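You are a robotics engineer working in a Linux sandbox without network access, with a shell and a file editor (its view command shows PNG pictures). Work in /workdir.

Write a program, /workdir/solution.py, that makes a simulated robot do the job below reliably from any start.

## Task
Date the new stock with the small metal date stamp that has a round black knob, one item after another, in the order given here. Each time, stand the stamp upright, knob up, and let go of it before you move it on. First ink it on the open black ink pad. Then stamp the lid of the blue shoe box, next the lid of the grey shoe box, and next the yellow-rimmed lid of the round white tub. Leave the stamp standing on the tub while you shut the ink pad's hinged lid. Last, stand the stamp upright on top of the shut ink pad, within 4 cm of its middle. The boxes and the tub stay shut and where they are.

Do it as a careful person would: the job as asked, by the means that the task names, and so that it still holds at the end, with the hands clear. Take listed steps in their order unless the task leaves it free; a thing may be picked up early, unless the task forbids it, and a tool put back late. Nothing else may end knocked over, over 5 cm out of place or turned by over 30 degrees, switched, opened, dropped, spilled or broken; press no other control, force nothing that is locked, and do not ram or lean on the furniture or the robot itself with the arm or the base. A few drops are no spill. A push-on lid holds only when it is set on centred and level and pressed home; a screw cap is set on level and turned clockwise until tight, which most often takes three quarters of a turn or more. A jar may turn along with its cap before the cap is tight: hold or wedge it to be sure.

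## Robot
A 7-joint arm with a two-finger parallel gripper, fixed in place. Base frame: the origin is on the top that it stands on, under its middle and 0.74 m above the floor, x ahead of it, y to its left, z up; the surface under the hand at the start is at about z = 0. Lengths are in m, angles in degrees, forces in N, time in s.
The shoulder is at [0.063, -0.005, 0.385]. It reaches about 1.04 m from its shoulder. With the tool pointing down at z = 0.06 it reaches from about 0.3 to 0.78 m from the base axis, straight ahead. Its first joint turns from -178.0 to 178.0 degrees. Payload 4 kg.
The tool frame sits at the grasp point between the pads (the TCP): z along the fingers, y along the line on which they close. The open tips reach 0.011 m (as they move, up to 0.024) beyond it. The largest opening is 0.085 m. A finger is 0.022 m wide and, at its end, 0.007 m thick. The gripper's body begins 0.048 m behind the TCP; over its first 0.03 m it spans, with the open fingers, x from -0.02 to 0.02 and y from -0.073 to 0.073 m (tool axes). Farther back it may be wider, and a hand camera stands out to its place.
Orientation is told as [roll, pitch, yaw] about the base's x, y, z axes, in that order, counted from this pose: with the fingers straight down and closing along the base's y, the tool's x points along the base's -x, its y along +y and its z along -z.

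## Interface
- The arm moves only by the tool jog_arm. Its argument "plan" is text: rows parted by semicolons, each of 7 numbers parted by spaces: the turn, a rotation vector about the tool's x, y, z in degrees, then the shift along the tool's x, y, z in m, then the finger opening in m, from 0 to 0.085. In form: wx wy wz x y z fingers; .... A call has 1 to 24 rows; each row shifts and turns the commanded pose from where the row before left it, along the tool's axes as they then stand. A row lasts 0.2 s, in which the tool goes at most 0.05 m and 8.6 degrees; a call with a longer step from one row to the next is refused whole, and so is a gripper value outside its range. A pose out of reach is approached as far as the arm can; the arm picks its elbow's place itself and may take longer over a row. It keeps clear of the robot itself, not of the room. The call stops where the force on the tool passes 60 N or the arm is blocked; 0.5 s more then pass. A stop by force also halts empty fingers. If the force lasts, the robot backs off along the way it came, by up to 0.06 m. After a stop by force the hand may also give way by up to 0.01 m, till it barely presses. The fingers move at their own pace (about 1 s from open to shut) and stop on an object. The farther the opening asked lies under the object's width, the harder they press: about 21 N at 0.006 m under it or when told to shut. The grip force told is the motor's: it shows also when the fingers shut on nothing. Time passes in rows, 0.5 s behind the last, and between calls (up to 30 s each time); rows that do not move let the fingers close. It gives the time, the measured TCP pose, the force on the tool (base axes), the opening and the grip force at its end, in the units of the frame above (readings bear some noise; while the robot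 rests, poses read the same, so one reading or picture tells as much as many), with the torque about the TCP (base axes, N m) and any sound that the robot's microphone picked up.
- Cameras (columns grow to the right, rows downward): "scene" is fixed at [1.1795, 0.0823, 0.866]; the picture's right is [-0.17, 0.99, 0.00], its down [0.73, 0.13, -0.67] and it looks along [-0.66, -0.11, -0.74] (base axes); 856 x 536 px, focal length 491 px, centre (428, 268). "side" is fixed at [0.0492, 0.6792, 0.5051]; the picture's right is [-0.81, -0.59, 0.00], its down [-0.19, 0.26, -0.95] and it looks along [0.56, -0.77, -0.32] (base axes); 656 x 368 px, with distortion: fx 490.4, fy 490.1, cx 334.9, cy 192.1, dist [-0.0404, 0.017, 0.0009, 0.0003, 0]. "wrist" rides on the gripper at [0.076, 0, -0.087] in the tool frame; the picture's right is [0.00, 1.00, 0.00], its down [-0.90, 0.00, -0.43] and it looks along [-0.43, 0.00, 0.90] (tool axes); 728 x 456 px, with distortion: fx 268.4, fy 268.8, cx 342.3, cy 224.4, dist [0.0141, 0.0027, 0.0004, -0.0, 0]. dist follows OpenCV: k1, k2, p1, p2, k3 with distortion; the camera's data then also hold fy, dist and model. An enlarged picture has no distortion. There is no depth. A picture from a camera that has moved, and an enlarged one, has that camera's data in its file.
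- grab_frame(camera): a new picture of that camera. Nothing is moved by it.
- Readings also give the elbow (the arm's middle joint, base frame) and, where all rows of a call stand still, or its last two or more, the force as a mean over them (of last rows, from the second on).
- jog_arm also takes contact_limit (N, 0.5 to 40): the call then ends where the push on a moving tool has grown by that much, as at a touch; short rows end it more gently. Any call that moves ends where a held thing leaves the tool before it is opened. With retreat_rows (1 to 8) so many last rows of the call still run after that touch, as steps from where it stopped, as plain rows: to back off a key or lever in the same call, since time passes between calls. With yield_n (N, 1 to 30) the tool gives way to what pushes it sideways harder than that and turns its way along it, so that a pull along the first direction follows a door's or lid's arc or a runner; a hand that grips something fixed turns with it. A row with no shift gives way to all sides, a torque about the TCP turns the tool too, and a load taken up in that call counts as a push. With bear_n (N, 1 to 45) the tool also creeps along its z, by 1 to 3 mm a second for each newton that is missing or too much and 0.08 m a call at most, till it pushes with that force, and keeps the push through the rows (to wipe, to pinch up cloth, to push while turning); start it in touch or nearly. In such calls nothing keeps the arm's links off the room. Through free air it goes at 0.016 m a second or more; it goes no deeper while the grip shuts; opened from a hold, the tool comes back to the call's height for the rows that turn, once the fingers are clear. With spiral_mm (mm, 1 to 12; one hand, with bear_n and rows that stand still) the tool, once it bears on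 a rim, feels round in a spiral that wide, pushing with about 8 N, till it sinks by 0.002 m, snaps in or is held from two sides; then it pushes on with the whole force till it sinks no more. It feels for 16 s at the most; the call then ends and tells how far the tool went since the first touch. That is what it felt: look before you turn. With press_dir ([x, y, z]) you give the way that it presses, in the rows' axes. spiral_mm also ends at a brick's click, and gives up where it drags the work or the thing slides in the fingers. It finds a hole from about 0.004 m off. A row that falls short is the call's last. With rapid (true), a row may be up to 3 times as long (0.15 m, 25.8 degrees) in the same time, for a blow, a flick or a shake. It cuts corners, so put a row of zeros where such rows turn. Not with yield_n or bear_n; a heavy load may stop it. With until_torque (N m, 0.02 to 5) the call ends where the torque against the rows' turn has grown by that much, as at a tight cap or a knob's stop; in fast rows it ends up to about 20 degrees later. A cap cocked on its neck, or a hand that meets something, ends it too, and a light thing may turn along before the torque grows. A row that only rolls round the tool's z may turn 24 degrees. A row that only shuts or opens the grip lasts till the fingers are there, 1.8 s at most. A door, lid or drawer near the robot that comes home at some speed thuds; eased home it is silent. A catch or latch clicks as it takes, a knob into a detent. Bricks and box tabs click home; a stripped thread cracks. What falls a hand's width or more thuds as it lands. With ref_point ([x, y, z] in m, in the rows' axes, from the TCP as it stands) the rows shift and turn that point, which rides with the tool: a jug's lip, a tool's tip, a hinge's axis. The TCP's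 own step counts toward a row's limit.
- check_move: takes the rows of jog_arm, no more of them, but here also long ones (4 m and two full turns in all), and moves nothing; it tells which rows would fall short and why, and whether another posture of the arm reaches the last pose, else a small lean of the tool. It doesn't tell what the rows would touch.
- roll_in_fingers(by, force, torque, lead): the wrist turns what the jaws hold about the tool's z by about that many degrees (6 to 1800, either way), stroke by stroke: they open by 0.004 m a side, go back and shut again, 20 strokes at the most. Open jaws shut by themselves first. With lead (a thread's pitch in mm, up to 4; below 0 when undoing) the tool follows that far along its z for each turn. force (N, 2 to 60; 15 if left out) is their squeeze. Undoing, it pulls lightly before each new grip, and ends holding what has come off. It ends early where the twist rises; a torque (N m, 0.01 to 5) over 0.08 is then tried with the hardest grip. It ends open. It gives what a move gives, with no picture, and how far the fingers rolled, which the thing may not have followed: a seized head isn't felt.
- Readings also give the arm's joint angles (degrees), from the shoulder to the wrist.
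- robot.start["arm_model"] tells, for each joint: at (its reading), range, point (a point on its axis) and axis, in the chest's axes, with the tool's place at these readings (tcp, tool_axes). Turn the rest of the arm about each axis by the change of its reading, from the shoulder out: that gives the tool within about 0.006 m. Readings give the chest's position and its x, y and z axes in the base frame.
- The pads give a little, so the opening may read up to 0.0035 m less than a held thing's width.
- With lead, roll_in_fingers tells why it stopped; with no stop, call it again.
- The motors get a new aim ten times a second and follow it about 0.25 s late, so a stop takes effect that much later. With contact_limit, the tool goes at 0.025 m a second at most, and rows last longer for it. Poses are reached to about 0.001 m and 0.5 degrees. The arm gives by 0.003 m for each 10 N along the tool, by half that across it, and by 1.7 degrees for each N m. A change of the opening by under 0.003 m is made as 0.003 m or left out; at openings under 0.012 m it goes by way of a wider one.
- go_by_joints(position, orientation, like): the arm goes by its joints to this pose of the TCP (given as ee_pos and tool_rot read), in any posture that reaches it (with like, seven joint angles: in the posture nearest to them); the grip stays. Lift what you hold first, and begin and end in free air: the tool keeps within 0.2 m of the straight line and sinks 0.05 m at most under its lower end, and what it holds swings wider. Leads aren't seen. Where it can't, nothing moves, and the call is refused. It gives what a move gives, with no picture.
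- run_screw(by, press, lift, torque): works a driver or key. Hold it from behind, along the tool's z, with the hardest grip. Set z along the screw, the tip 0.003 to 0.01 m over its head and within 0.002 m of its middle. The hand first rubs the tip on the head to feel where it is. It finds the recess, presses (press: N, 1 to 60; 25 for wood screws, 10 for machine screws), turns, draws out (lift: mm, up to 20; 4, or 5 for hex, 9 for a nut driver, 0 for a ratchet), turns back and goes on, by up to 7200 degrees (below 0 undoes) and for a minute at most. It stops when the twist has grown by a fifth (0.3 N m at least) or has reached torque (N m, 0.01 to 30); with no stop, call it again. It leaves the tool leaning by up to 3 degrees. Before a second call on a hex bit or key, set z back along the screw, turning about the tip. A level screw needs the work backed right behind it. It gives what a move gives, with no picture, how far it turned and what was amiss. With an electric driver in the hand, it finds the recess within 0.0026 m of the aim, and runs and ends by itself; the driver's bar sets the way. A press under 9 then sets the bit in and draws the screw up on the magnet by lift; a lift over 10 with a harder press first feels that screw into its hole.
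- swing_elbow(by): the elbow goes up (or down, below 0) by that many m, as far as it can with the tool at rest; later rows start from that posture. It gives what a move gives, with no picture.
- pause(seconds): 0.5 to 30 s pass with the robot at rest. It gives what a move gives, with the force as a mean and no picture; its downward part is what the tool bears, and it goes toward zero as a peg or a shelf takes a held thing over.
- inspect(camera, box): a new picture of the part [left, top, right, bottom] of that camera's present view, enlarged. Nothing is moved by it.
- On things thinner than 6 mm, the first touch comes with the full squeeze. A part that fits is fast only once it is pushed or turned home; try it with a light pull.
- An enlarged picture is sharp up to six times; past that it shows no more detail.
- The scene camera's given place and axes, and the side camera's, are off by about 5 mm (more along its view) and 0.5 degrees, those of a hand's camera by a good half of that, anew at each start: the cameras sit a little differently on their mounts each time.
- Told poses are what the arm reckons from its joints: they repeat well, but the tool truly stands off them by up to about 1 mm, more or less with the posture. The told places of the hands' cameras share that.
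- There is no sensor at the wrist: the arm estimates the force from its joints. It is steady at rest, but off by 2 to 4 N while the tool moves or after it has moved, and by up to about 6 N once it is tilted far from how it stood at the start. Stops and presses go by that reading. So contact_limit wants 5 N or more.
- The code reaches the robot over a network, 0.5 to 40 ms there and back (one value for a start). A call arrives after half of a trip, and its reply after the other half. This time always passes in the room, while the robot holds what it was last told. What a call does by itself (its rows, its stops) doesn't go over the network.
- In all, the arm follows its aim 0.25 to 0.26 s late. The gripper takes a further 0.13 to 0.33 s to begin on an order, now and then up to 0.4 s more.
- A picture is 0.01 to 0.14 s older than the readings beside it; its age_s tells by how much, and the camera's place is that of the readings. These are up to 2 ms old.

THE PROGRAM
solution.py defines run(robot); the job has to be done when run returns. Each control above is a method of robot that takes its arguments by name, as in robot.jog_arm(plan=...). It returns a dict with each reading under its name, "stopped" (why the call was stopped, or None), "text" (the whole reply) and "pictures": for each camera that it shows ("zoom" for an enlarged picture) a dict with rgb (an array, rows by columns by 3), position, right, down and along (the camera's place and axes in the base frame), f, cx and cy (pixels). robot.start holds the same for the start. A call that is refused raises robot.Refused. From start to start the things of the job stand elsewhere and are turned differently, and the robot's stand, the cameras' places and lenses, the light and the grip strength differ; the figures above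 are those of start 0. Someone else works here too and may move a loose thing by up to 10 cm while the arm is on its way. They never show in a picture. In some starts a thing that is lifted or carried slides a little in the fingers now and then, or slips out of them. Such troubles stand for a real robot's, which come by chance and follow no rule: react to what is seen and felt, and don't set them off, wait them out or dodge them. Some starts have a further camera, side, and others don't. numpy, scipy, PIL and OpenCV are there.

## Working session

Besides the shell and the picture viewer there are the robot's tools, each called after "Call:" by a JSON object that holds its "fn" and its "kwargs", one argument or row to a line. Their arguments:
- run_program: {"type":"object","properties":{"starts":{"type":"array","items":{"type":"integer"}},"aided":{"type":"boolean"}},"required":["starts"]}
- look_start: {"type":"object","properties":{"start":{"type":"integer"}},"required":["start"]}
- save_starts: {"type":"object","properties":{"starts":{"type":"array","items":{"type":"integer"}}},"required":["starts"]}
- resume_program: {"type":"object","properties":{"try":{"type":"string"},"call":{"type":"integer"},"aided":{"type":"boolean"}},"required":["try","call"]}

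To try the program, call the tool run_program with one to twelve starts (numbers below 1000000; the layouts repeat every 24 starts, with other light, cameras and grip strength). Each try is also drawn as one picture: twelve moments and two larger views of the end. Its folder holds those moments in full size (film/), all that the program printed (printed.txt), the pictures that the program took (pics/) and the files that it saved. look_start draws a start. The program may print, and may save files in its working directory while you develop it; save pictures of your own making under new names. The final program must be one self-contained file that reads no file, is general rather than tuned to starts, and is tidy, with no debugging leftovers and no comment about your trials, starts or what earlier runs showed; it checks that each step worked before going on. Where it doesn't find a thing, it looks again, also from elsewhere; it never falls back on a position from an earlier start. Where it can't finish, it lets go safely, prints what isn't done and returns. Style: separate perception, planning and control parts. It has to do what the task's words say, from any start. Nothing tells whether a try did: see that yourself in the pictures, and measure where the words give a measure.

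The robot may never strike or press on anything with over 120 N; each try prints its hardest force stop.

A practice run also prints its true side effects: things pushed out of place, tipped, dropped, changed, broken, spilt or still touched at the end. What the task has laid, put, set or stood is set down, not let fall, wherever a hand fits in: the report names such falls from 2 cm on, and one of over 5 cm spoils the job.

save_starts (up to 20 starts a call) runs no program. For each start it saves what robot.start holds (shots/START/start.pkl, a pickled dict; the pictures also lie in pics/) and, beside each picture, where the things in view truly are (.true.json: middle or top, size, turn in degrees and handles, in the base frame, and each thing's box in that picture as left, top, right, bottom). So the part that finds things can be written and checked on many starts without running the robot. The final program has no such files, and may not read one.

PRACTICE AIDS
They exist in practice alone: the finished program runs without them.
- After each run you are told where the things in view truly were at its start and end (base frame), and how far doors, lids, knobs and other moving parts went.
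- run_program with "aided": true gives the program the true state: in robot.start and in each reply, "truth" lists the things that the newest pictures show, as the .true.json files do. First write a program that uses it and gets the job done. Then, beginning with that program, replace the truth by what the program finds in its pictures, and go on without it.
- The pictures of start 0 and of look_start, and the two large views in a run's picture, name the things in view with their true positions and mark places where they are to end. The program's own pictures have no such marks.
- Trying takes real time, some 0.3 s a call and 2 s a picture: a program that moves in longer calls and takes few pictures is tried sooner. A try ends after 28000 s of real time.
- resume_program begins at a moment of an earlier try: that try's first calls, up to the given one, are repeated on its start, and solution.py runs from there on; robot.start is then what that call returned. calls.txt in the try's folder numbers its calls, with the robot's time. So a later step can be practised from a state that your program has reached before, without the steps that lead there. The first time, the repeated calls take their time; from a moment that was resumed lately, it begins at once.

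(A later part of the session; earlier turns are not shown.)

```bash
cd /workdir; cut -c1-260 runs/007_start1/log.txt
```

```text
<< candidates(BlueBox([0.0, 0.0, 0.0] yaw 0), [.., .., ..]) -> [[0.771, BlueBox([0.818, -0.272, 0.0] yaw 180 ERR [-2, 5] tyaw 180.0)], [0.656, BlueBox([0.822, -0.279, 0.0] yaw -180 ERR [2, -2] tyaw 180.0)], [0.643, BlueBox([0.821, -0.278, 0.0] yaw 0 ERR [1, -1
<< candidates(GreyBox([0.0, 0.0, 0.0] yaw 0), [.., .., ..]) -> [[0.820, GreyBox([0.395, -0.271, 0.0] yaw -0 ERR [-5, 6] tyaw 180.0)], [0.711, GreyBox([0.4, -0.285, 0.0] yaw 180 ERR [0, -8] tyaw 180.0)], [0.585, GreyBox([0.399, -0.28, 0.0] yaw 0 ERR [-1, -3] ty
<< candidates(Tub([0.0, 0.0, 0.0] yaw 0), [.., .., ..]) -> [[0.796, Tub([0.677, -0.049, 0.0] yaw 0 ERR [0, -2] tyaw 155.0)], [0.770, Tub([0.673, -0.037, 0.0] yaw 0 ERR [-4, 10] tyaw 155.0)], [0.497, Tub([0.678, -0.055, 0.0] yaw 0 ERR [1, -8] tyaw 155.0)]]  0.0
<< candidates(Pad([0.0, 0.0, 0.0] yaw 0 lid 105), [.., .., ..]) -> [[0.786, Pad([0.457, 0.205, 0.0] yaw 116 lid 110 ERR [-2, -4] tyaw 116.0 tlid 110.1)], [0.711, Pad([0.451, 0.223, 0.0] yaw 115 lid 110 ERR [-8, 14] tyaw 116.0 tlid 110.1)], [0.663, Pad([0.455, 
<< candidates(Stamp([0.0, 0.0, 0.0] yaw 0 tilt 0 dir 0), [.., .., ..]) -> [[0.589, Stamp([0.357, -0.011, 0.0] yaw 172 tilt 0 dir 0 ERR [-10, 10, -1] tyaw 172.0 ttilt 0)], [0.512, Stamp([0.365, -0.023, 0.0] yaw -9 tilt 0 dir 0 ERR [-2, -2, -1] tyaw 172.0 ttilt 
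<< discover([.., .., ..]) -> None 
      BlueBox([0.818, -0.272, 0.0] yaw 180 ERR [-2, 5] tyaw 180.0)
      GreyBox([0.395, -0.271, 0.0] yaw -0 ERR [-5, 6] tyaw 180.0)
      Tub([0.677, -0.049, 0.0] yaw 0 ERR [0, -2] tyaw 155.0)
      Pad([0.457, 0.205, 0.0] yaw 116 lid 110 ERR [-2, -4] tyaw 116.0 tlid 110.1)
      Stamp([0.357, -0.011, 0.0] yaw 172 tilt 0 dir 0 ERR [-10, 10, -1] tyaw 172.0 ttilt 0) 5.5s
>> go_home(0.000)
   1 jog 6.5 [0.5347, -0.0951, 0.383] [0.0, 0.0, -0.1] 0.0851 [13, 28, 40, 79, -18, 79, -153] [0, 0, 0]  
   2 swi 7.7 [0.5348, -0.0953, 0.3832] [0.0, 0.0, -0.1] 0.0851 [6, 26, 29, 79, -12, 78, -158] [0, 0, 1]  ['out of reach, approached as far as the arm can: row 1']
   3 jog 9.6 [0.4771, 0.0468, 0.3808] [0.0, -0.1, -0.1] 0.0851 [31, 18, 34, 92, -10, 73, -176] [0, 0, -1]  
   4 go_ 19.1 [0.4775, 0.0465, 0.3798] [-0.1, 20.0, -173.7] 0.0851 [12, 4, 6, 111, -1, 45, 1] [1, 1, 1]  
<< go_home -> None  0.0s
   5 grab_frame {'camera': 'wrist'}
   6 grab_frame {'camera': 'scene'}
   7 grab_frame {'camera': 'side'}
<< discover([.., .., ..]) -> None 
      BlueBox([0.818, -0.272, 0.0] yaw 180 ERR [-2, 5] tyaw 180.0)
      GreyBox([0.395, -0.271, 0.0] yaw -0 ERR [-5, 6] tyaw 180.0)
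      Tub([0.677, -0.049, 0.0] yaw 0 ERR [0, -2] tyaw 155.0)
      Pad([0.457, 0.205, 0.0] yaw 116 lid 110 ERR [-2, -4] tyaw 116.0 tlid 110.1)
      Stamp([0.357, -0.011, 0.0] yaw 172 tilt 0 dir 0 ERR [-10, 10, -1] tyaw 172.0 ttilt 0) 0.0s
   8 grab_frame {'camera': 'wrist'}
<< review(wrist) -> .. 
      BlueBox([0.822, -0.272, 0.0] yaw -179 ERR [2, 5] tyaw 180.0)
      GreyBox([0.401, -0.275, 0.0] yaw 0 ERR [1, 2] tyaw 180.0)
      Tub([0.678, -0.045, 0.0] yaw 0 ERR [1, 2] tyaw 155.0)
      Pad([0.459, 0.211, 0.0] yaw 116 lid 109 ERR [0, 2] tyaw 116.0 tlid 110.1)
      Stamp([0.357, -0.011, 0.0] yaw 172 tilt 0 dir 0 ERR [-10, 10, -1] tyaw 172.0 ttilt 0) 0.2s
>> inspect_pad()
   10 jog 22.2 [0.4268, 0.1935, 0.183] [0.1, 9.8, -152.1] 0.0851 [24, 28, -5, 120, 7, 22, -7] [0, 2, 1]  
<< travel_for(array(4, 5)) -> [0.427, 0.194, 0.183, 27.834, 10.0]  0.0s
   11 inspect {'camera': 'wrist', 'box': [209, 42, 472, 305]}
<< measure(Pad([0.459, 0.211, 0.0] yaw 116 lid 109)) -> [0.798, Pad([0.456, 0.209, 0.0] yaw 116 lid 106 ERR [-3, 0] tyaw 116.0 tlid 110.1)]  0.4s
<< sight(Pad) -> True  0.4s
   12 inspect {'camera': 'wrist', 'box': [216, 50, 467, 301]}
<< measure_lid() -> None Pad([0.455, 0.208, 0.0] yaw 116 lid 105 ERR [-4, -1] tyaw 116.0 tlid 110.1) 0.2s
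<< inspect_pad -> None  0.6s
>> take_stamp(Pad)
   13 grab_frame {'camera': 'scene'}
<< review(scene) -> .. 
      BlueBox([0.822, -0.272, 0.0] yaw -179 ERR [2, 5] tyaw 180.0)
      GreyBox([0.401, -0.275, 0.0] yaw 0 ERR [1, 2] tyaw 180.0)
      Tub([0.678, -0.045, 0.0] yaw 0 ERR [1, 2] tyaw 155.0)
      Pad([0.455, 0.208, 0.0] yaw 116 lid 105 ERR [-4, -1] tyaw 116.0 tlid 110.1)
      Stamp([0.357, -0.011, 0.0] yaw 172 tilt 0 dir 0 ERR [-10, 10, -1] tyaw 172.0 ttilt 0) 0.1s
   14 jog 24.2 [0.4265, 0.1935, 0.1826] [0.1, 9.8, -152.2] 0.0525 [24, 28, -5, 120, 7, 22, -7] [0, 2, 0]  
   16 jog 27.1 [0.3839, -0.0117, 0.1662] [0.0, -15.0, 177.9] 0.0525 [-2, 34, 1, 114, -1, 47, 1] [1, 2, 0]  
<< travel_for(..) -> Move([0.357, -0.011, 0.07, -2.1, -15.0] None False)  0.7s
   17 inspect {'camera': 'wrist', 'box': [228, 96, 454, 323]}
<< measure(Stamp([0.357, -0.011, 0.0] yaw 172 tilt 0 dir 0)) -> [0.655, Stamp([0.368, -0.02, 0.0] yaw 172 tilt 0 dir 0 ERR [1, 1, -1] tyaw 172.0 ttilt 0)]  0.6s
<< sight(Stamp) -> True  0.6s
<< still_there(Stamp) -> False  0.6s
<< take_stamp -> None  1.5s
>> take_stamp(Pad)
   18 grab_frame {'camera': 'scene'}
<< review(scene) -> .. 
      BlueBox([0.822, -0.272, 0.0] yaw -179 ERR [2, 5] tyaw 180.0)
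      GreyBox([0.401, -0.275, 0.0] yaw 0 ERR [1, 2] tyaw 180.0)
      Tub([0.678, -0.045, 0.0] yaw 0 ERR [1, 2] tyaw 155.0)
      Pad([0.455, 0.208, 0.0] yaw 116 lid 105 ERR [-4, -1] tyaw 116.0 tlid 110.1)
      Stamp([0.368, -0.02, 0.0] yaw 172 tilt 0 dir 0 ERR [1, 1, -1] tyaw 172.0 ttilt 0) 0.1s
   20 jog 29.5 [0.3853, -0.0216, 0.1688] [-0.3, -9.7, 176.3] 0.0525 [-3, 31, 1, 118, -1, 40, 2] [1, 1, 0]  
<< travel_for(..) -> Move([0.368, -0.02, 0.07, -3.802, -10.0] None False)  0.7s
   21 inspect {'camera': 'wrist', 'box': [228, 95, 455, 322]}
<< measure(Stamp([0.368, -0.02, 0.0] yaw 172 tilt 0 dir 0)) -> [0.558, Stamp([0.368, -0.02, 0.0] yaw 172 tilt 0 dir 0 ERR [1, 1, -1] tyaw 172.0 ttilt 0)]  0.4s
<< sight(Stamp) -> True  0.4s
<< still_there(Stamp) -> True  0.4s
   22 jog 31.5 [0.3743, -0.0204, 0.1093] [0.2, -10.1, 176.2] 0.0525 [-3, 39, 1, 122, -1, 29, 1] [1, 2, 0]  
   23 jog 33.8 [0.3686, -0.0202, 0.0699] [0.2, -10.0, 176.2] 0.0525 [-3, 45, 1, 123, -1, 22, 1] [0, 1, 1]  
   24 jog 35.1 [0.3685, -0.0202, 0.0699] [0.2, -10.0, 176.2] 0.0291 [-3, 45, 1, 123, -1, 22, 1] [0, 1, 1]  
<< take_stamp -> None  1.3s
>> put_stamp(Pad)
   26 jog 38.8 [0.4556, 0.208, 0.1435] [-0.2, -10.0, -152.1] 0.0291 [23, 45, -7, 94, 6, 51, -4] [2, 0, -1]  
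<< travel_for(..) -> [Move([0.455, 0.208, 0.083, 27.741, -10.0] None True), [0.455, 0.208, 0.143, 27.741, -10.0]]  0.1s
   27 inspect {'camera': 'wrist', 'box': [181, 9, 502, 330]}
<< measure(Pad([0.455, 0.208, 0.0] yaw 116 lid 105)) -> [0.687, Pad([0.459, 0.21, 0.0] yaw 116 lid 108 ERR [0, 1] tyaw 116.0 tlid 110.1)]  0.4s
<< sight(Pad) -> True  0.4s
   29 jog 40.4 [0.4592, 0.2096, 0.1027] [-0.2, -10.0, -152.1] 0.0291 [24, 49, -6, 94, 6, 47, -5] [1, -1, -2]  
<< travel_for([[0.459, 0.21, 0.103, 27.741, -10.0]]) -> [0.459, 0.21, 0.103, 27.741, -10.0]  0.0s
>> set_down([0.459, 0.21, 0.083, 27.741, -10.0])
   30 jog 42.4 [0.4589, 0.209, 0.0829] [0.2, -9.8, -152.7] 0.0291 [24, 51, -6, 95, 6, 44, -6] [0, 0, 0] stopped in row 7: the force on the tool changed by as much as was asked; the commanded pose now lies on the row's line, as far along as the tool got ["stopp
   31 jog 43.7 [0.4589, 0.2089, 0.0829] [0.2, -9.8, -152.7] 0.0518 [24, 51, -6, 95, 6, 44, -6] [0, 0, 0]  
   32 jog 45.4 [0.4739, 0.2178, 0.1814] [0.2, -9.7, -152.7] 0.0515 [24, 43, -7, 89, 5, 58, -5] [1, 0, 0]  
<< set_down -> None  0.0s
   33 inspect {'camera': 'wrist', 'box': [227, 95, 454, 322]}
<< measure(Stamp([0.459, 0.21, 0.013] yaw -156 tilt 0 dir 3)) -> [0.626, Stamp([0.459, 0.209, 0.013] yaw -156 tilt 0 dir 3 ERR [1, 2, -1] tyaw -157.0 ttilt 0)]  0.8s
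<< sight(Stamp) -> True  0.8s
<< still_there(Stamp) -> True  0.8s
<< put_stamp -> True  1.4s
>> take_stamp(BlueBox)
   34 grab_frame {'camera': 'scene'}
<< review(scene) -> .. 
      BlueBox([0.822, -0.272, 0.0] yaw -179 ERR [2, 5] tyaw 180.0)
      GreyBox([0.401, -0.275, 0.0] yaw 0 ERR [1, 2] tyaw 180.0)
      Tub([0.678, -0.045, 0.0] yaw 0 ERR [1, 2] tyaw 155.0)
      Pad([0.459, 0.21, 0.0] yaw 116 lid 108 ERR [0, 1] tyaw 116.0 tlid 110.1)
      Stamp([0.459, 0.209, 0.013] yaw -156 tilt 0 dir 3 ERR [1, 2, -1] tyaw -157.0 ttilt 0) 0.1s
   36 jog 48.6 [0.4357, 0.1969, 0.1795] [-0.2, 14.9, -152.2] 0.0515 [24, 28, -5, 124, 8, 13, -8] [0, 2, 1]  
<< travel_for(..) -> Move([0.459, 0.209, 0.083, 27.628, 15.0] None False)  0.6s
   37 inspect {'camera': 'wrist', 'box': [228, 95, 455, 322]}
<< measure(Stamp([0.459, 0.209, 0.013] yaw -156 tilt 0 dir 3)) -> [0.672, Stamp([0.459, 0.209, 0.013] yaw -157 tilt 0 dir 2 ERR [1, 2, -1] tyaw -157.0 ttilt 0)]  0.7s
<< sight(Stamp) -> True  0.7s
<< still_there(Stamp) -> True  0.7s
   38 jog 50.6 [0.4493, 0.2037, 0.1215] [0.1, 14.9, -152.2] 0.0518 [27, 38, -1, 123, 9, 4, -8] [-1, 2, 1]  
   39 jog 52.9 [0.4596, 0.2092, 0.0831] [0.1, 14.9, -152.2] 0.0515 [28, 44, 0, 121, 9, 0, -9] [0, 0, 1]  
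   40 jog 54.4 [0.4596, 0.2091, 0.0834] [0.1, 14.9, -152.6] 0.0291 [28, 44, 0, 121, 9, 0, -9] [0, 2, 2]  
<< take_stamp -> None  1.4s
>> put_stamp(BlueBox)
   42 jog 57.6 [0.5736, 0.0383, 0.229] [-0.1, 15.2, -169.9] 0.0291 [-1, 30, -5, 104, 2, 30, 5] [0, 0, 1]  
   43 jog 60.9 [0.7669, -0.2514, 0.2294] [-0.1, 15.0, 160.6] 0.0291 [-19, 60, 4, 43, -4, 62, 2] [1, 0, 1]  
<< travel_for(..) -> [Move([0.794, -0.262, 0.19, -19.647, 15.0] None True), [0.767, -0.252, 0.23, -19.647, 15.0]]  0.1s
   44 grab_frame {'camera': 'wrist'}
<< measure(BlueBox([0.822, -0.272, 0.0] yaw -179)) -> [0.719, BlueBox([0.822, -0.276, 0.0] yaw -180 ERR [2, 1] tyaw 180.0)]  0.2s
<< sight(BlueBox) -> True  0.2s
   46 jog 62.2 [0.7938, -0.2659, 0.2093] [0.0, 14.8, 160.1] 0.0291 [-19, 68, 4, 29, -4, 69, 1] [0, 3, 1]  
<< travel_for([[0.794, -0.266, 0.21, -19.647, 15.0]]) -> [0.794, -0.266, 0.21, -19.647, 15.0]  0.0s
>> set_down([0.794, -0.266, 0.19, -19.647, 15.0])
   47 jog 64.6 [0.7945, -0.2665, 0.1896] [0.0, 15.0, 160.1] 0.0291 [-19, 68, 4, 31, -4, 66, 2] [-1, 1, 2] stopped in row 9: the force on the tool changed by as much as was asked; the commanded pose now lies on the row's line, as far along as the tool got ["sto
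   48 jog 65.9 [0.7945, -0.2664, 0.1895] [0.0, 15.0, 160.1] 0.0515 [-19, 68, 4, 31, -4, 66, 2] [0, 1, 2]  
   49 jog 67.6 [0.7702, -0.2576, 0.2862] [0.0, 15.0, 160.1] 0.0515 [-19, 59, 4, 34, -4, 72, 1] [1, 2, 0]  
<< set_down -> None  0.0s
   50 inspect {'camera': 'wrist', 'box': [228, 96, 455, 323]}
<< measure(Stamp([0.794, -0.266, 0.12] yaw 155 tilt 0 dir 158)) -> [0.783, Stamp([0.793, -0.265, 0.12] yaw 156 tilt 0 dir 159 ERR [1, 1, 0] tyaw 155.0 ttilt 0)]  0.5s
<< sight(Stamp) -> True  0.5s
<< still_there(Stamp) -> True  0.5s
<< put_stamp -> True  0.7s
>> take_stamp(GreyBox)
   51 grab_frame {'camera': 'scene'}
<< review(scene) -> .. 
      BlueBox([0.822, -0.276, 0.0] yaw -180 ERR [2, 1] tyaw 180.0)
      GreyBox([0.401, -0.275, 0.0] yaw 0 ERR [1, 2] tyaw 180.0)
      Tub([0.678, -0.045, 0.0] yaw 0 ERR [1, 2] tyaw 155.0)
      Pad([0.459, 0.21, 0.0] yaw 116 lid 108 ERR [0, 1] tyaw 116.0 tlid 110.1)
      Stamp([0.793, -0.265, 0.12] yaw 156 tilt 0 dir 159 ERR [1, 1, 0] tyaw 155.0 ttilt 0) 0.1s
   53 jog 69.8 [0.7611, -0.2529, 0.2836] [-0.1, 20.1, 160.1] 0.0515 [-19, 52, 4, 50, -4, 57, 2] [-1, 1, 2]  
<< travel_for(..) -> Move([0.793, -0.265, 0.19, -19.88, 20.0] None False)  0.5s
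   54 inspect {'camera': 'wrist', 'box': [228, 95, 455, 322]}
<< measure(Stamp([0.793, -0.265, 0.12] yaw 156 tilt 0 dir 159)) -> [0.723, Stamp([0.793, -0.265, 0.12] yaw 156 tilt 0 dir 158 ERR [1, 1, 0] tyaw 155.0 ttilt 0)]  0.4s
<< sight(Stamp) -> True  0.4s
<< still_there(Stamp) -> True  0.4s
   55 jog 71.6 [0.7807, -0.261, 0.2275] [-0.1, 20.0, 160.0] 0.0515 [-19, 58, 4, 48, -4, 54, 2] [-1, 2, 2]  
   56 jog 73.9 [0.7927, -0.2643, 0.1895] [-0.1, 20.0, 160.0] 0.0515 [-19, 63, 4, 45, -4, 52, 2] [1, 1, 2]  
   57 jog 75.7 [0.7925, -0.2649, 0.1898] [0.3, 20.0, 160.1] 0.0291 [-19, 63, 4, 45, -4, 52, 2] [0, 0, 1]  
<< take_stamp -> None  1.1s
>> put_stamp(GreyBox)
   59 jog 79.7 [0.4006, -0.2387, 0.2305] [0.0, 19.7, 91.3] 0.0291 [9, 28, 42, 119, -3, 29, -58] [0, 1, 0]  
   60 swi 81.7 [0.4009, -0.2385, 0.2305] [0.0, 19.8, 91.3] 0.0291 [-16, 24, 7, 118, 28, 33, -89] [0, 0, 1]  ['out of reach, approached as far as the arm can: row 1']
<< travel_for(..) -> [Move([0.401, -0.275, 0.19, -88.887, 20.0] None True), [0.401, -0.237, 0.23, -88.887, 20.0]]  0.1s
   61 grab_frame {'camera': 'wrist'}
<< measure(GreyBox([0.401, -0.275, 0.0] yaw 0)) -> [0.811, GreyBox([0.401, -0.277, 0.0] yaw 0 ERR [1, 0] tyaw 180.0)]  0.2s
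<< sight(GreyBox) -> True  0.2s
   63 jog 83.0 [0.401, -0.2768, 0.2097] [0.0, 20.2, 91.2] 0.0291 [-20, 28, 9, 117, 29, 28, -86] [1, 0, 0]  
<< travel_for([[0.401, -0.277, 0.21, -88.887, 20.0]]) -> [0.401, -0.277, 0.21, -88.887, 20.0]  0.0s
>> set_down([0.401, -0.277, 0.19, -88.887, 20.0])
   64 jog 85.1 [0.4008, -0.2767, 0.1898] [0.0, 20.2, 91.2] 0.0291 [-19, 30, 11, 118, 30, 25, -88] [0, 0, 2] stopped in row 8: the force on the tool changed by as much as was asked; the commanded pose now lies on the row's line, as far along as the tool got ["s
   65 jog 86.6 [0.4008, -0.2767, 0.1898] [0.0, 20.2, 91.2] 0.0518 [-19, 30, 11, 118, 30, 25, -88] [0, 0, 2]  
   66 jog 88.3 [0.4, -0.2419, 0.2836] [0.0, 20.2, 91.3] 0.0518 [-16, 18, 7, 114, 24, 42, -83] [1, 1, 0]  
<< set_down -> None  0.0s
   67 inspect {'camera': 'wrist', 'box': [228, 95, 455, 322]}
<< measure(Stamp([0.401, -0.277, 0.12] yaw 87 tilt 0 dir -89)) -> [0.790, Stamp([0.401, -0.277, 0.12] yaw 87 tilt 0 dir -89 ERR [1, 0, 0] tyaw 87.0 ttilt 0)]  0.6s
<< sight(Stamp) -> True  0.6s
<< still_there(Stamp) -> True  0.6s
<< put_stamp -> True  0.9s
>> take_stamp(Tub)
   68 grab_frame {'camera': 'scene'}
<< review(scene) -> .. 
      BlueBox([0.822, -0.276, 0.0] yaw -180 ERR [2, 1] tyaw 180.0)
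      GreyBox([0.401, -0.277, 0.0] yaw 0 ERR [1, 0] tyaw 180.0)
      Tub([0.678, -0.045, 0.0] yaw 0 ERR [1, 2] tyaw 155.0)
      Pad([0.459, 0.21, 0.0] yaw 116 lid 108 ERR [0, 1] tyaw 116.0 tlid 110.1)
      Stamp([0.401, -0.277, 0.12] yaw 87 tilt 0 dir -89 ERR [1, 0, 0] tyaw 87.0 ttilt 0) 0.2s
   70 jog 90.7 [0.4003, -0.2436, 0.2835] [-0.2, 19.7, 90.7] 0.0518 [-17, 18, 7, 114, 24, 42, -83] [2, 0, 1]  
<< travel_for(..) -> Move([0.401, -0.277, 0.19, -89.172, 20.0] None False)  0.6s
   71 inspect {'camera': 'wrist', 'box': [228, 95, 455, 322]}
<< measure(Stamp([0.401, -0.277, 0.12] yaw 87 tilt 0 dir -89)) -> [0.792, Stamp([0.401, -0.277, 0.12] yaw 87 tilt 0 dir -89 ERR [1, 0, 0] tyaw 87.0 ttilt 0)]  0.4s
<< sight(Stamp) -> True  0.4s
<< still_there(Stamp) -> True  0.4s
   72 jog 92.5 [0.4006, -0.2631, 0.2283] [0.3, 20.0, 90.9] 0.0518 [-18, 25, 10, 116, 26, 32, -85] [1, 2, 0]  
   73 jog 95.0 [0.3998, -0.2775, 0.1899] [-0.1, 20.2, 90.8] 0.0515 [-19, 30, 11, 118, 30, 25, -88] [2, -1, 0]  
   74 jog 96.3 [0.3998, -0.2775, 0.19] [-0.1, 20.2, 90.8] 0.0294 [-19, 30, 11, 118, 30, 25, -88] [2, 0, 1]  
<< take_stamp -> None  1.2s
>> put_stamp(Tub)
   76 jog 100.1 [0.6521, -0.0182, 0.2214] [-0.2, 20.3, 135.5] 0.0294 [2, 40, -7, 88, 31, 43, -72] [1, 1, 1]  
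<< travel_for(..) -> [Move([0.678, -0.045, 0.181, -44.153, 20.0] None True), [0.651, -0.018, 0.221, -44.153, 20.0]]  0.1s
   77 inspect {'camera': 'wrist', 'box': [170, 33, 514, 376]}
<< measure(Tub([0.678, -0.045, 0.0] yaw 0)) -> [0.682, Tub([0.677, -0.046, 0.0] yaw 0 ERR [0, 1] tyaw 155.0)]  0.1s
<< sight(Tub) -> True  0.1s
   79 jog 101.4 [0.6767, -0.0463, 0.2003] [0.0, 19.8, 136.1] 0.0294 [-2, 45, -8, 83, 30, 42, -68] [0, 1, 2]  
<< travel_for([[0.677, -0.046, 0.201, -44.153, 20.0]]) -> [0.677, -0.046, 0.201, -44.153, 20.0]  0.0s
>> set_down([0.677, -0.046, 0.181, -44.153, 20.0])
   80 jog 103.6 [0.6766, -0.0459, 0.1815] [0.2, 20.0, 136.1] 0.0294 [-2, 46, -8, 84, 32, 40, -70] [1, 3, 0] stopped in row 8: the force on the tool changed by as much as was asked; the commanded pose now lies on the row's line, as far along as the tool got ["s
   81 jog 104.9 [0.6765, -0.0459, 0.1815] [0.2, 19.9, 136.1] 0.0518 [-2, 46, -8, 84, 32, 40, -70] [2, 2, 0]  
   82 jog 106.6 [0.6524, -0.0231, 0.2754] [-0.3, 19.8, 136.0] 0.0518 [-1, 37, -10, 84, 28, 50, -67] [1, 2, 2]  
<< set_down -> None  0.0s
   83 inspect {'camera': 'wrist', 'box': [228, 95, 455, 322]}
<< measure(Stamp([0.677, -0.046, 0.111] yaw 132 tilt 0 dir 131)) -> [0.648, Stamp([0.677, -0.045, 0.111] yaw 133 tilt 0 dir 132 ERR [1, 1, 0] tyaw 132.0 ttilt 0)]  0.7s
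<< sight(Stamp) -> True  0.7s
<< still_there(Stamp) -> True  0.7s
<< put_stamp -> True  0.9s
>> shut_pad()
   84 grab_frame {'camera': 'scene'}
<< review(scene) -> .. 
      BlueBox([0.822, -0.276, 0.0] yaw -180 ERR [2, 1] tyaw 180.0)
      GreyBox([0.401, -0.277, 0.0] yaw 0 ERR [1, 0] tyaw 180.0)
      Tub([0.677, -0.046, 0.0] yaw 0 ERR [0, 1] tyaw 155.0)
      Pad([0.459, 0.21, 0.0] yaw 116 lid 108 ERR [0, 1] tyaw 116.0 tlid 110.1)
      Stamp([0.677, -0.045, 0.111] yaw 133 tilt 0 dir 132 ERR [1, 1, 0] tyaw 132.0 ttilt 0) 0.1s
>> inspect_pad()
   86 jog 110.7 [0.4266, 0.1931, 0.1841] [0.1, 9.8, -152.5] 0.0518 [4, 32, -33, 120, 40, 28, -38] [0, 2, -1]  
   87 swi 112.9 [0.4267, 0.1931, 0.1842] [0.0, 9.8, -152.5] 0.0518 [26, 28, -2, 120, 2, 22, -2] [0, 3, 0]  ['out of reach, approached as far as the arm can: row 1']
<< travel_for(array(4, 5)) -> [0.427, 0.193, 0.183, 27.757, 10.0]  0.0s
   88 inspect {'camera': 'wrist', 'box': [210, 42, 472, 305]}
<< measure(Pad([0.459, 0.21, 0.0] yaw 116 lid 108)) -> [0.777, Pad([0.455, 0.208, 0.0] yaw 116 lid 105 ERR [-4, -1] tyaw 116.0 tlid 110.1)]  0.4s
<< sight(Pad) -> True  0.4s
   89 inspect {'camera': 'wrist', 'box': [216, 51, 466, 301]}
<< measure_lid() -> None Pad([0.455, 0.208, 0.0] yaw 116 lid 105 ERR [-4, -1] tyaw 116.0 tlid 110.1) 0.2s
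<< inspect_pad -> None  0.7s
   91 jog 115.0 [0.3723, 0.1677, 0.1487] [-0.2, 0.1, -152.1] 0.0515 [26, 32, -2, 123, 2, 25, -2] [0, 0, 1]  
<< travel_for([array(18, 5), array(18, 5), array(18, 5), array(18, 5), array(18, 5)]) -> array(18, 5)  0.0s
   92 inspect {'camera': 'wrist', 'box': [166, 0, 526, 252]}
<< measure(Pad([0.455, 0.208, 0.0] yaw 116 lid 105)) -> [0.784, Pad([0.457, 0.21, 0.0] yaw 116 lid 107 ERR [-2, 1] tyaw 116.0 tlid 110.1)]  0.4s
<< sight(Pad) -> True  0.4s
<< still_there(Pad) -> True  0.4s
   93 jog 117.0 [0.3725, 0.1678, 0.1487] [-0.2, 0.2, -152.1] 0.0 [26, 32, -2, 123, 2, 25, -2] [0, 0, 1]  
   94 jog 121.2 [0.3814, 0.1717, 0.0778] [0.1, -0.3, -152.1] 0.0 [27, 43, -1, 122, 3, 15, -3] [1, 0, 0]  
   95 jog 125.3 [0.434, 0.1982, 0.0868] [-0.2, 0.1, -152.1] 0.0 [26, 45, -2, 112, 2, 24, -2] [0, 1, 0]  
   96 jog 129.2 [0.4702, 0.2148, 0.0478] [-0.2, 0.0, -152.6] 0.0 [26, 52, -1, 103, 2, 24, -2] [0, 1, 2]  
   97 jog 132.6 [0.4711, 0.215, 0.0393] [0.5, -0.1, -152.6] 0.0 [27, 53, -1, 103, 2, 24, -3] [2, 2, 1] stopped in row 14: the force on the tool changed by as much as was asked; the commanded pose now lies on the row's line, as far along as the tool got ['heard
   98 jog 134.1 [0.4708, 0.2148, 0.1191] [-0.2, 0.1, -152.6] 0.0 [26, 44, -2, 103, 2, 34, -2] [0, 1, 0]  
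   99 jog 135.8 [0.4708, 0.2148, 0.119] [-0.2, 0.1, -152.6] 0.0525 [26, 44, -2, 103, 2, 34, -2] [0, 1, 0]  
<< shut_pad -> False  1.5s
>> shut_pad()
   100 grab_frame {'camera': 'scene'}
<< review(scene) -> .. 
      BlueBox([0.822, -0.276, 0.0] yaw -180 ERR [2, 1] tyaw 180.0)
      GreyBox([0.401, -0.277, 0.0] yaw 0 ERR [1, 0] tyaw 180.0)
      Tub([0.677, -0.046, 0.0] yaw 0 ERR [0, 1] tyaw 155.0)
      Pad([0.457, 0.21, 0.0] yaw 116 lid 0 ERR [-2, 1] tyaw 116.0 tlid -0.0)
      Stamp([0.677, -0.045, 0.111] yaw 133 tilt 0 dir 132 ERR [1, 1, 0] tyaw 132.0 ttilt 0) 0.2s
>> inspect_pad()
   102 jog 137.4 [0.4244, 0.1927, 0.1836] [0.1, 9.8, -152.2] 0.0525 [26, 28, -2, 121, 3, 22, -3] [-1, 2, 0]  
<< travel_for(array(4, 5)) -> [0.425, 0.193, 0.183, 27.825, 10.0]  0.0s
   103 inspect {'camera': 'wrist', 'box': [210, 42, 473, 305]}
<< measure(Pad([0.457, 0.21, 0.0] yaw 116 lid 0)) -> [0.494, Pad([0.46, 0.211, 0.0] yaw 116 lid 0 ERR [1, 2] tyaw 116.0 tlid -0.0)]  0.3s
<< sight(Pad) -> True  0.3s
   104 inspect {'camera': 'wrist', 'box': [215, 43, 467, 295]}
<< measure_lid() -> None Pad([0.46, 0.211, 0.0] yaw 116 lid 0 ERR [1, 2] tyaw 116.0 tlid -0.0) 0.2s
<< inspect_pad -> None  0.5s
<< shut_pad -> True  0.7s
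>> take_stamp(Pad)
   105 grab_frame {'camera': 'scene'}
<< review(scene) -> .. 
      BlueBox([0.822, -0.276, 0.0] yaw -180 ERR [2, 1] tyaw 180.0)
      GreyBox([0.401, -0.277, 0.0] yaw 0 ERR [1, 0] tyaw 180.0)
      Tub([0.677, -0.046, 0.0] yaw 0 ERR [0, 1] tyaw 155.0)
      Pad([0.46, 0.211, 0.0] yaw 116 lid 0 ERR [1, 2] tyaw 116.0 tlid -0.0)
      Stamp([0.677, -0.045, 0.111] yaw 133 tilt 0 dir 132 ERR [1, 1, 0] tyaw 132.0 ttilt 0) 0.1s
   107 jog 142.1 [0.6702, -0.0396, 0.2801] [0.1, 4.9, 145.8] 0.0525 [5, 44, 16, 65, -9, 68, -25] [0, 1, 2]  
<< travel_for(..) -> Move([0.677, -0.045, 0.181, -34.211, 5.0] None False)  0.9s
   108 inspect {'camera': 'wrist', 'box': [229, 95, 456, 322]}
<< measure(Stamp([0.677, -0.045, 0.111] yaw 133 tilt 0 dir 132)) -> [0.560, Stamp([0.676, -0.044, 0.111] yaw 135 tilt 0 dir 134 ERR [0, 2, 0] tyaw 132.0 ttilt 0)]  0.5s
<< sight(Stamp) -> True  0.5s
<< still_there(Stamp) -> True  0.5s
   109 jog 143.9 [0.6739, -0.0419, 0.2212] [0.1, 5.0, 145.9] 0.0525 [5, 48, 15, 69, -10, 60, -24] [1, 2, 2]  
   110 jog 146.4 [0.6755, -0.0439, 0.1804] [0.1, 5.0, 145.9] 0.0525 [4, 51, 14, 71, -10, 55, -24] [-1, -1, 0]  
   111 jog 147.9 [0.6755, -0.0442, 0.1807] [-0.3, 5.2, 145.9] 0.0294 [4, 51, 14, 72, -11, 54, -24] [0, 1, 0]  
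<< take_stamp -> None  1.5s
>> put_stamp(Pad)
   113 jog 152.0 [0.4504, 0.2118, 0.1265] [-0.1, 4.8, 177.4] 0.0294 [34, 40, 6, 111, -3, 25, -30] [-2, 2, 1]  
<< travel_for(..) -> [Move([0.46, 0.211, 0.086, -2.247, 5.0] None True), [0.45, 0.211, 0.126, -2.247, 5.0]]  0.1s
   114 inspect {'camera': 'wrist', 'box': [179, 38, 505, 365]}
<< measure(Pad([0.46, 0.211, 0.0] yaw 116 lid 0)) -> [0.661, Pad([0.46, 0.209, 0.0] yaw 116 lid 0 ERR [1, 0] tyaw 116.0 tlid -0.0)]  0.3s
<< sight(Pad) -> True  0.3s
   116 jog 153.3 [0.4603, 0.2086, 0.1065] [0.1, 5.3, 178.0] 0.0294 [33, 42, 6, 111, -3, 23, -29] [-1, 0, 0]  
<< travel_for([[0.46, 0.209, 0.106, -2.247, 5.0]]) -> [0.46, 0.209, 0.106, -2.247, 5.0]  0.0s
>> set_down([0.46, 0.209, 0.086, -2.247, 5.0])
   117 jog 155.5 [0.4611, 0.2091, 0.0854] [0.1, 5.3, 178.0] 0.0294 [33, 45, 5, 111, -3, 20, -29] [0, 1, 0] stopped in row 8: the force on the tool changed by as much as was asked; the commanded pose now lies on the row's line, as far along as the tool got ["st
   118 jog 156.8 [0.4601, 0.2094, 0.0851] [0.1, 5.3, 178.0] 0.0515 [33, 45, 5, 111, -3, 20, -29] [0, 1, -1]  
   119 jog 158.5 [0.4515, 0.2096, 0.1849] [-0.2, 5.0, 177.9] 0.0515 [34, 32, 7, 109, -2, 34, -29] [2, 1, 0]  
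<< set_down -> None  0.0s
   120 inspect {'camera': 'wrist', 'box': [228, 96, 455, 323]}
<< measure(Stamp([0.46, 0.209, 0.016] yaw 167 tilt 0 dir 46)) -> [0.740, Stamp([0.462, 0.209, 0.016] yaw 165 tilt 0 dir 44 ERR [1, 1, 0] tyaw 164.0 ttilt 0)]  0.8s
<< sight(Stamp) -> True  0.8s
<< still_there(Stamp) -> True  0.8s
<< put_stamp -> True  1.2s
>> withdraw()
   121 jog 160.6 [0.4513, 0.2089, 0.2653] [0.1, 5.0, 178.0] 0.0515 [35, 24, 8, 104, 0, 48, -30] [-1, 0, 1]  
<< withdraw -> None  0.0s
```

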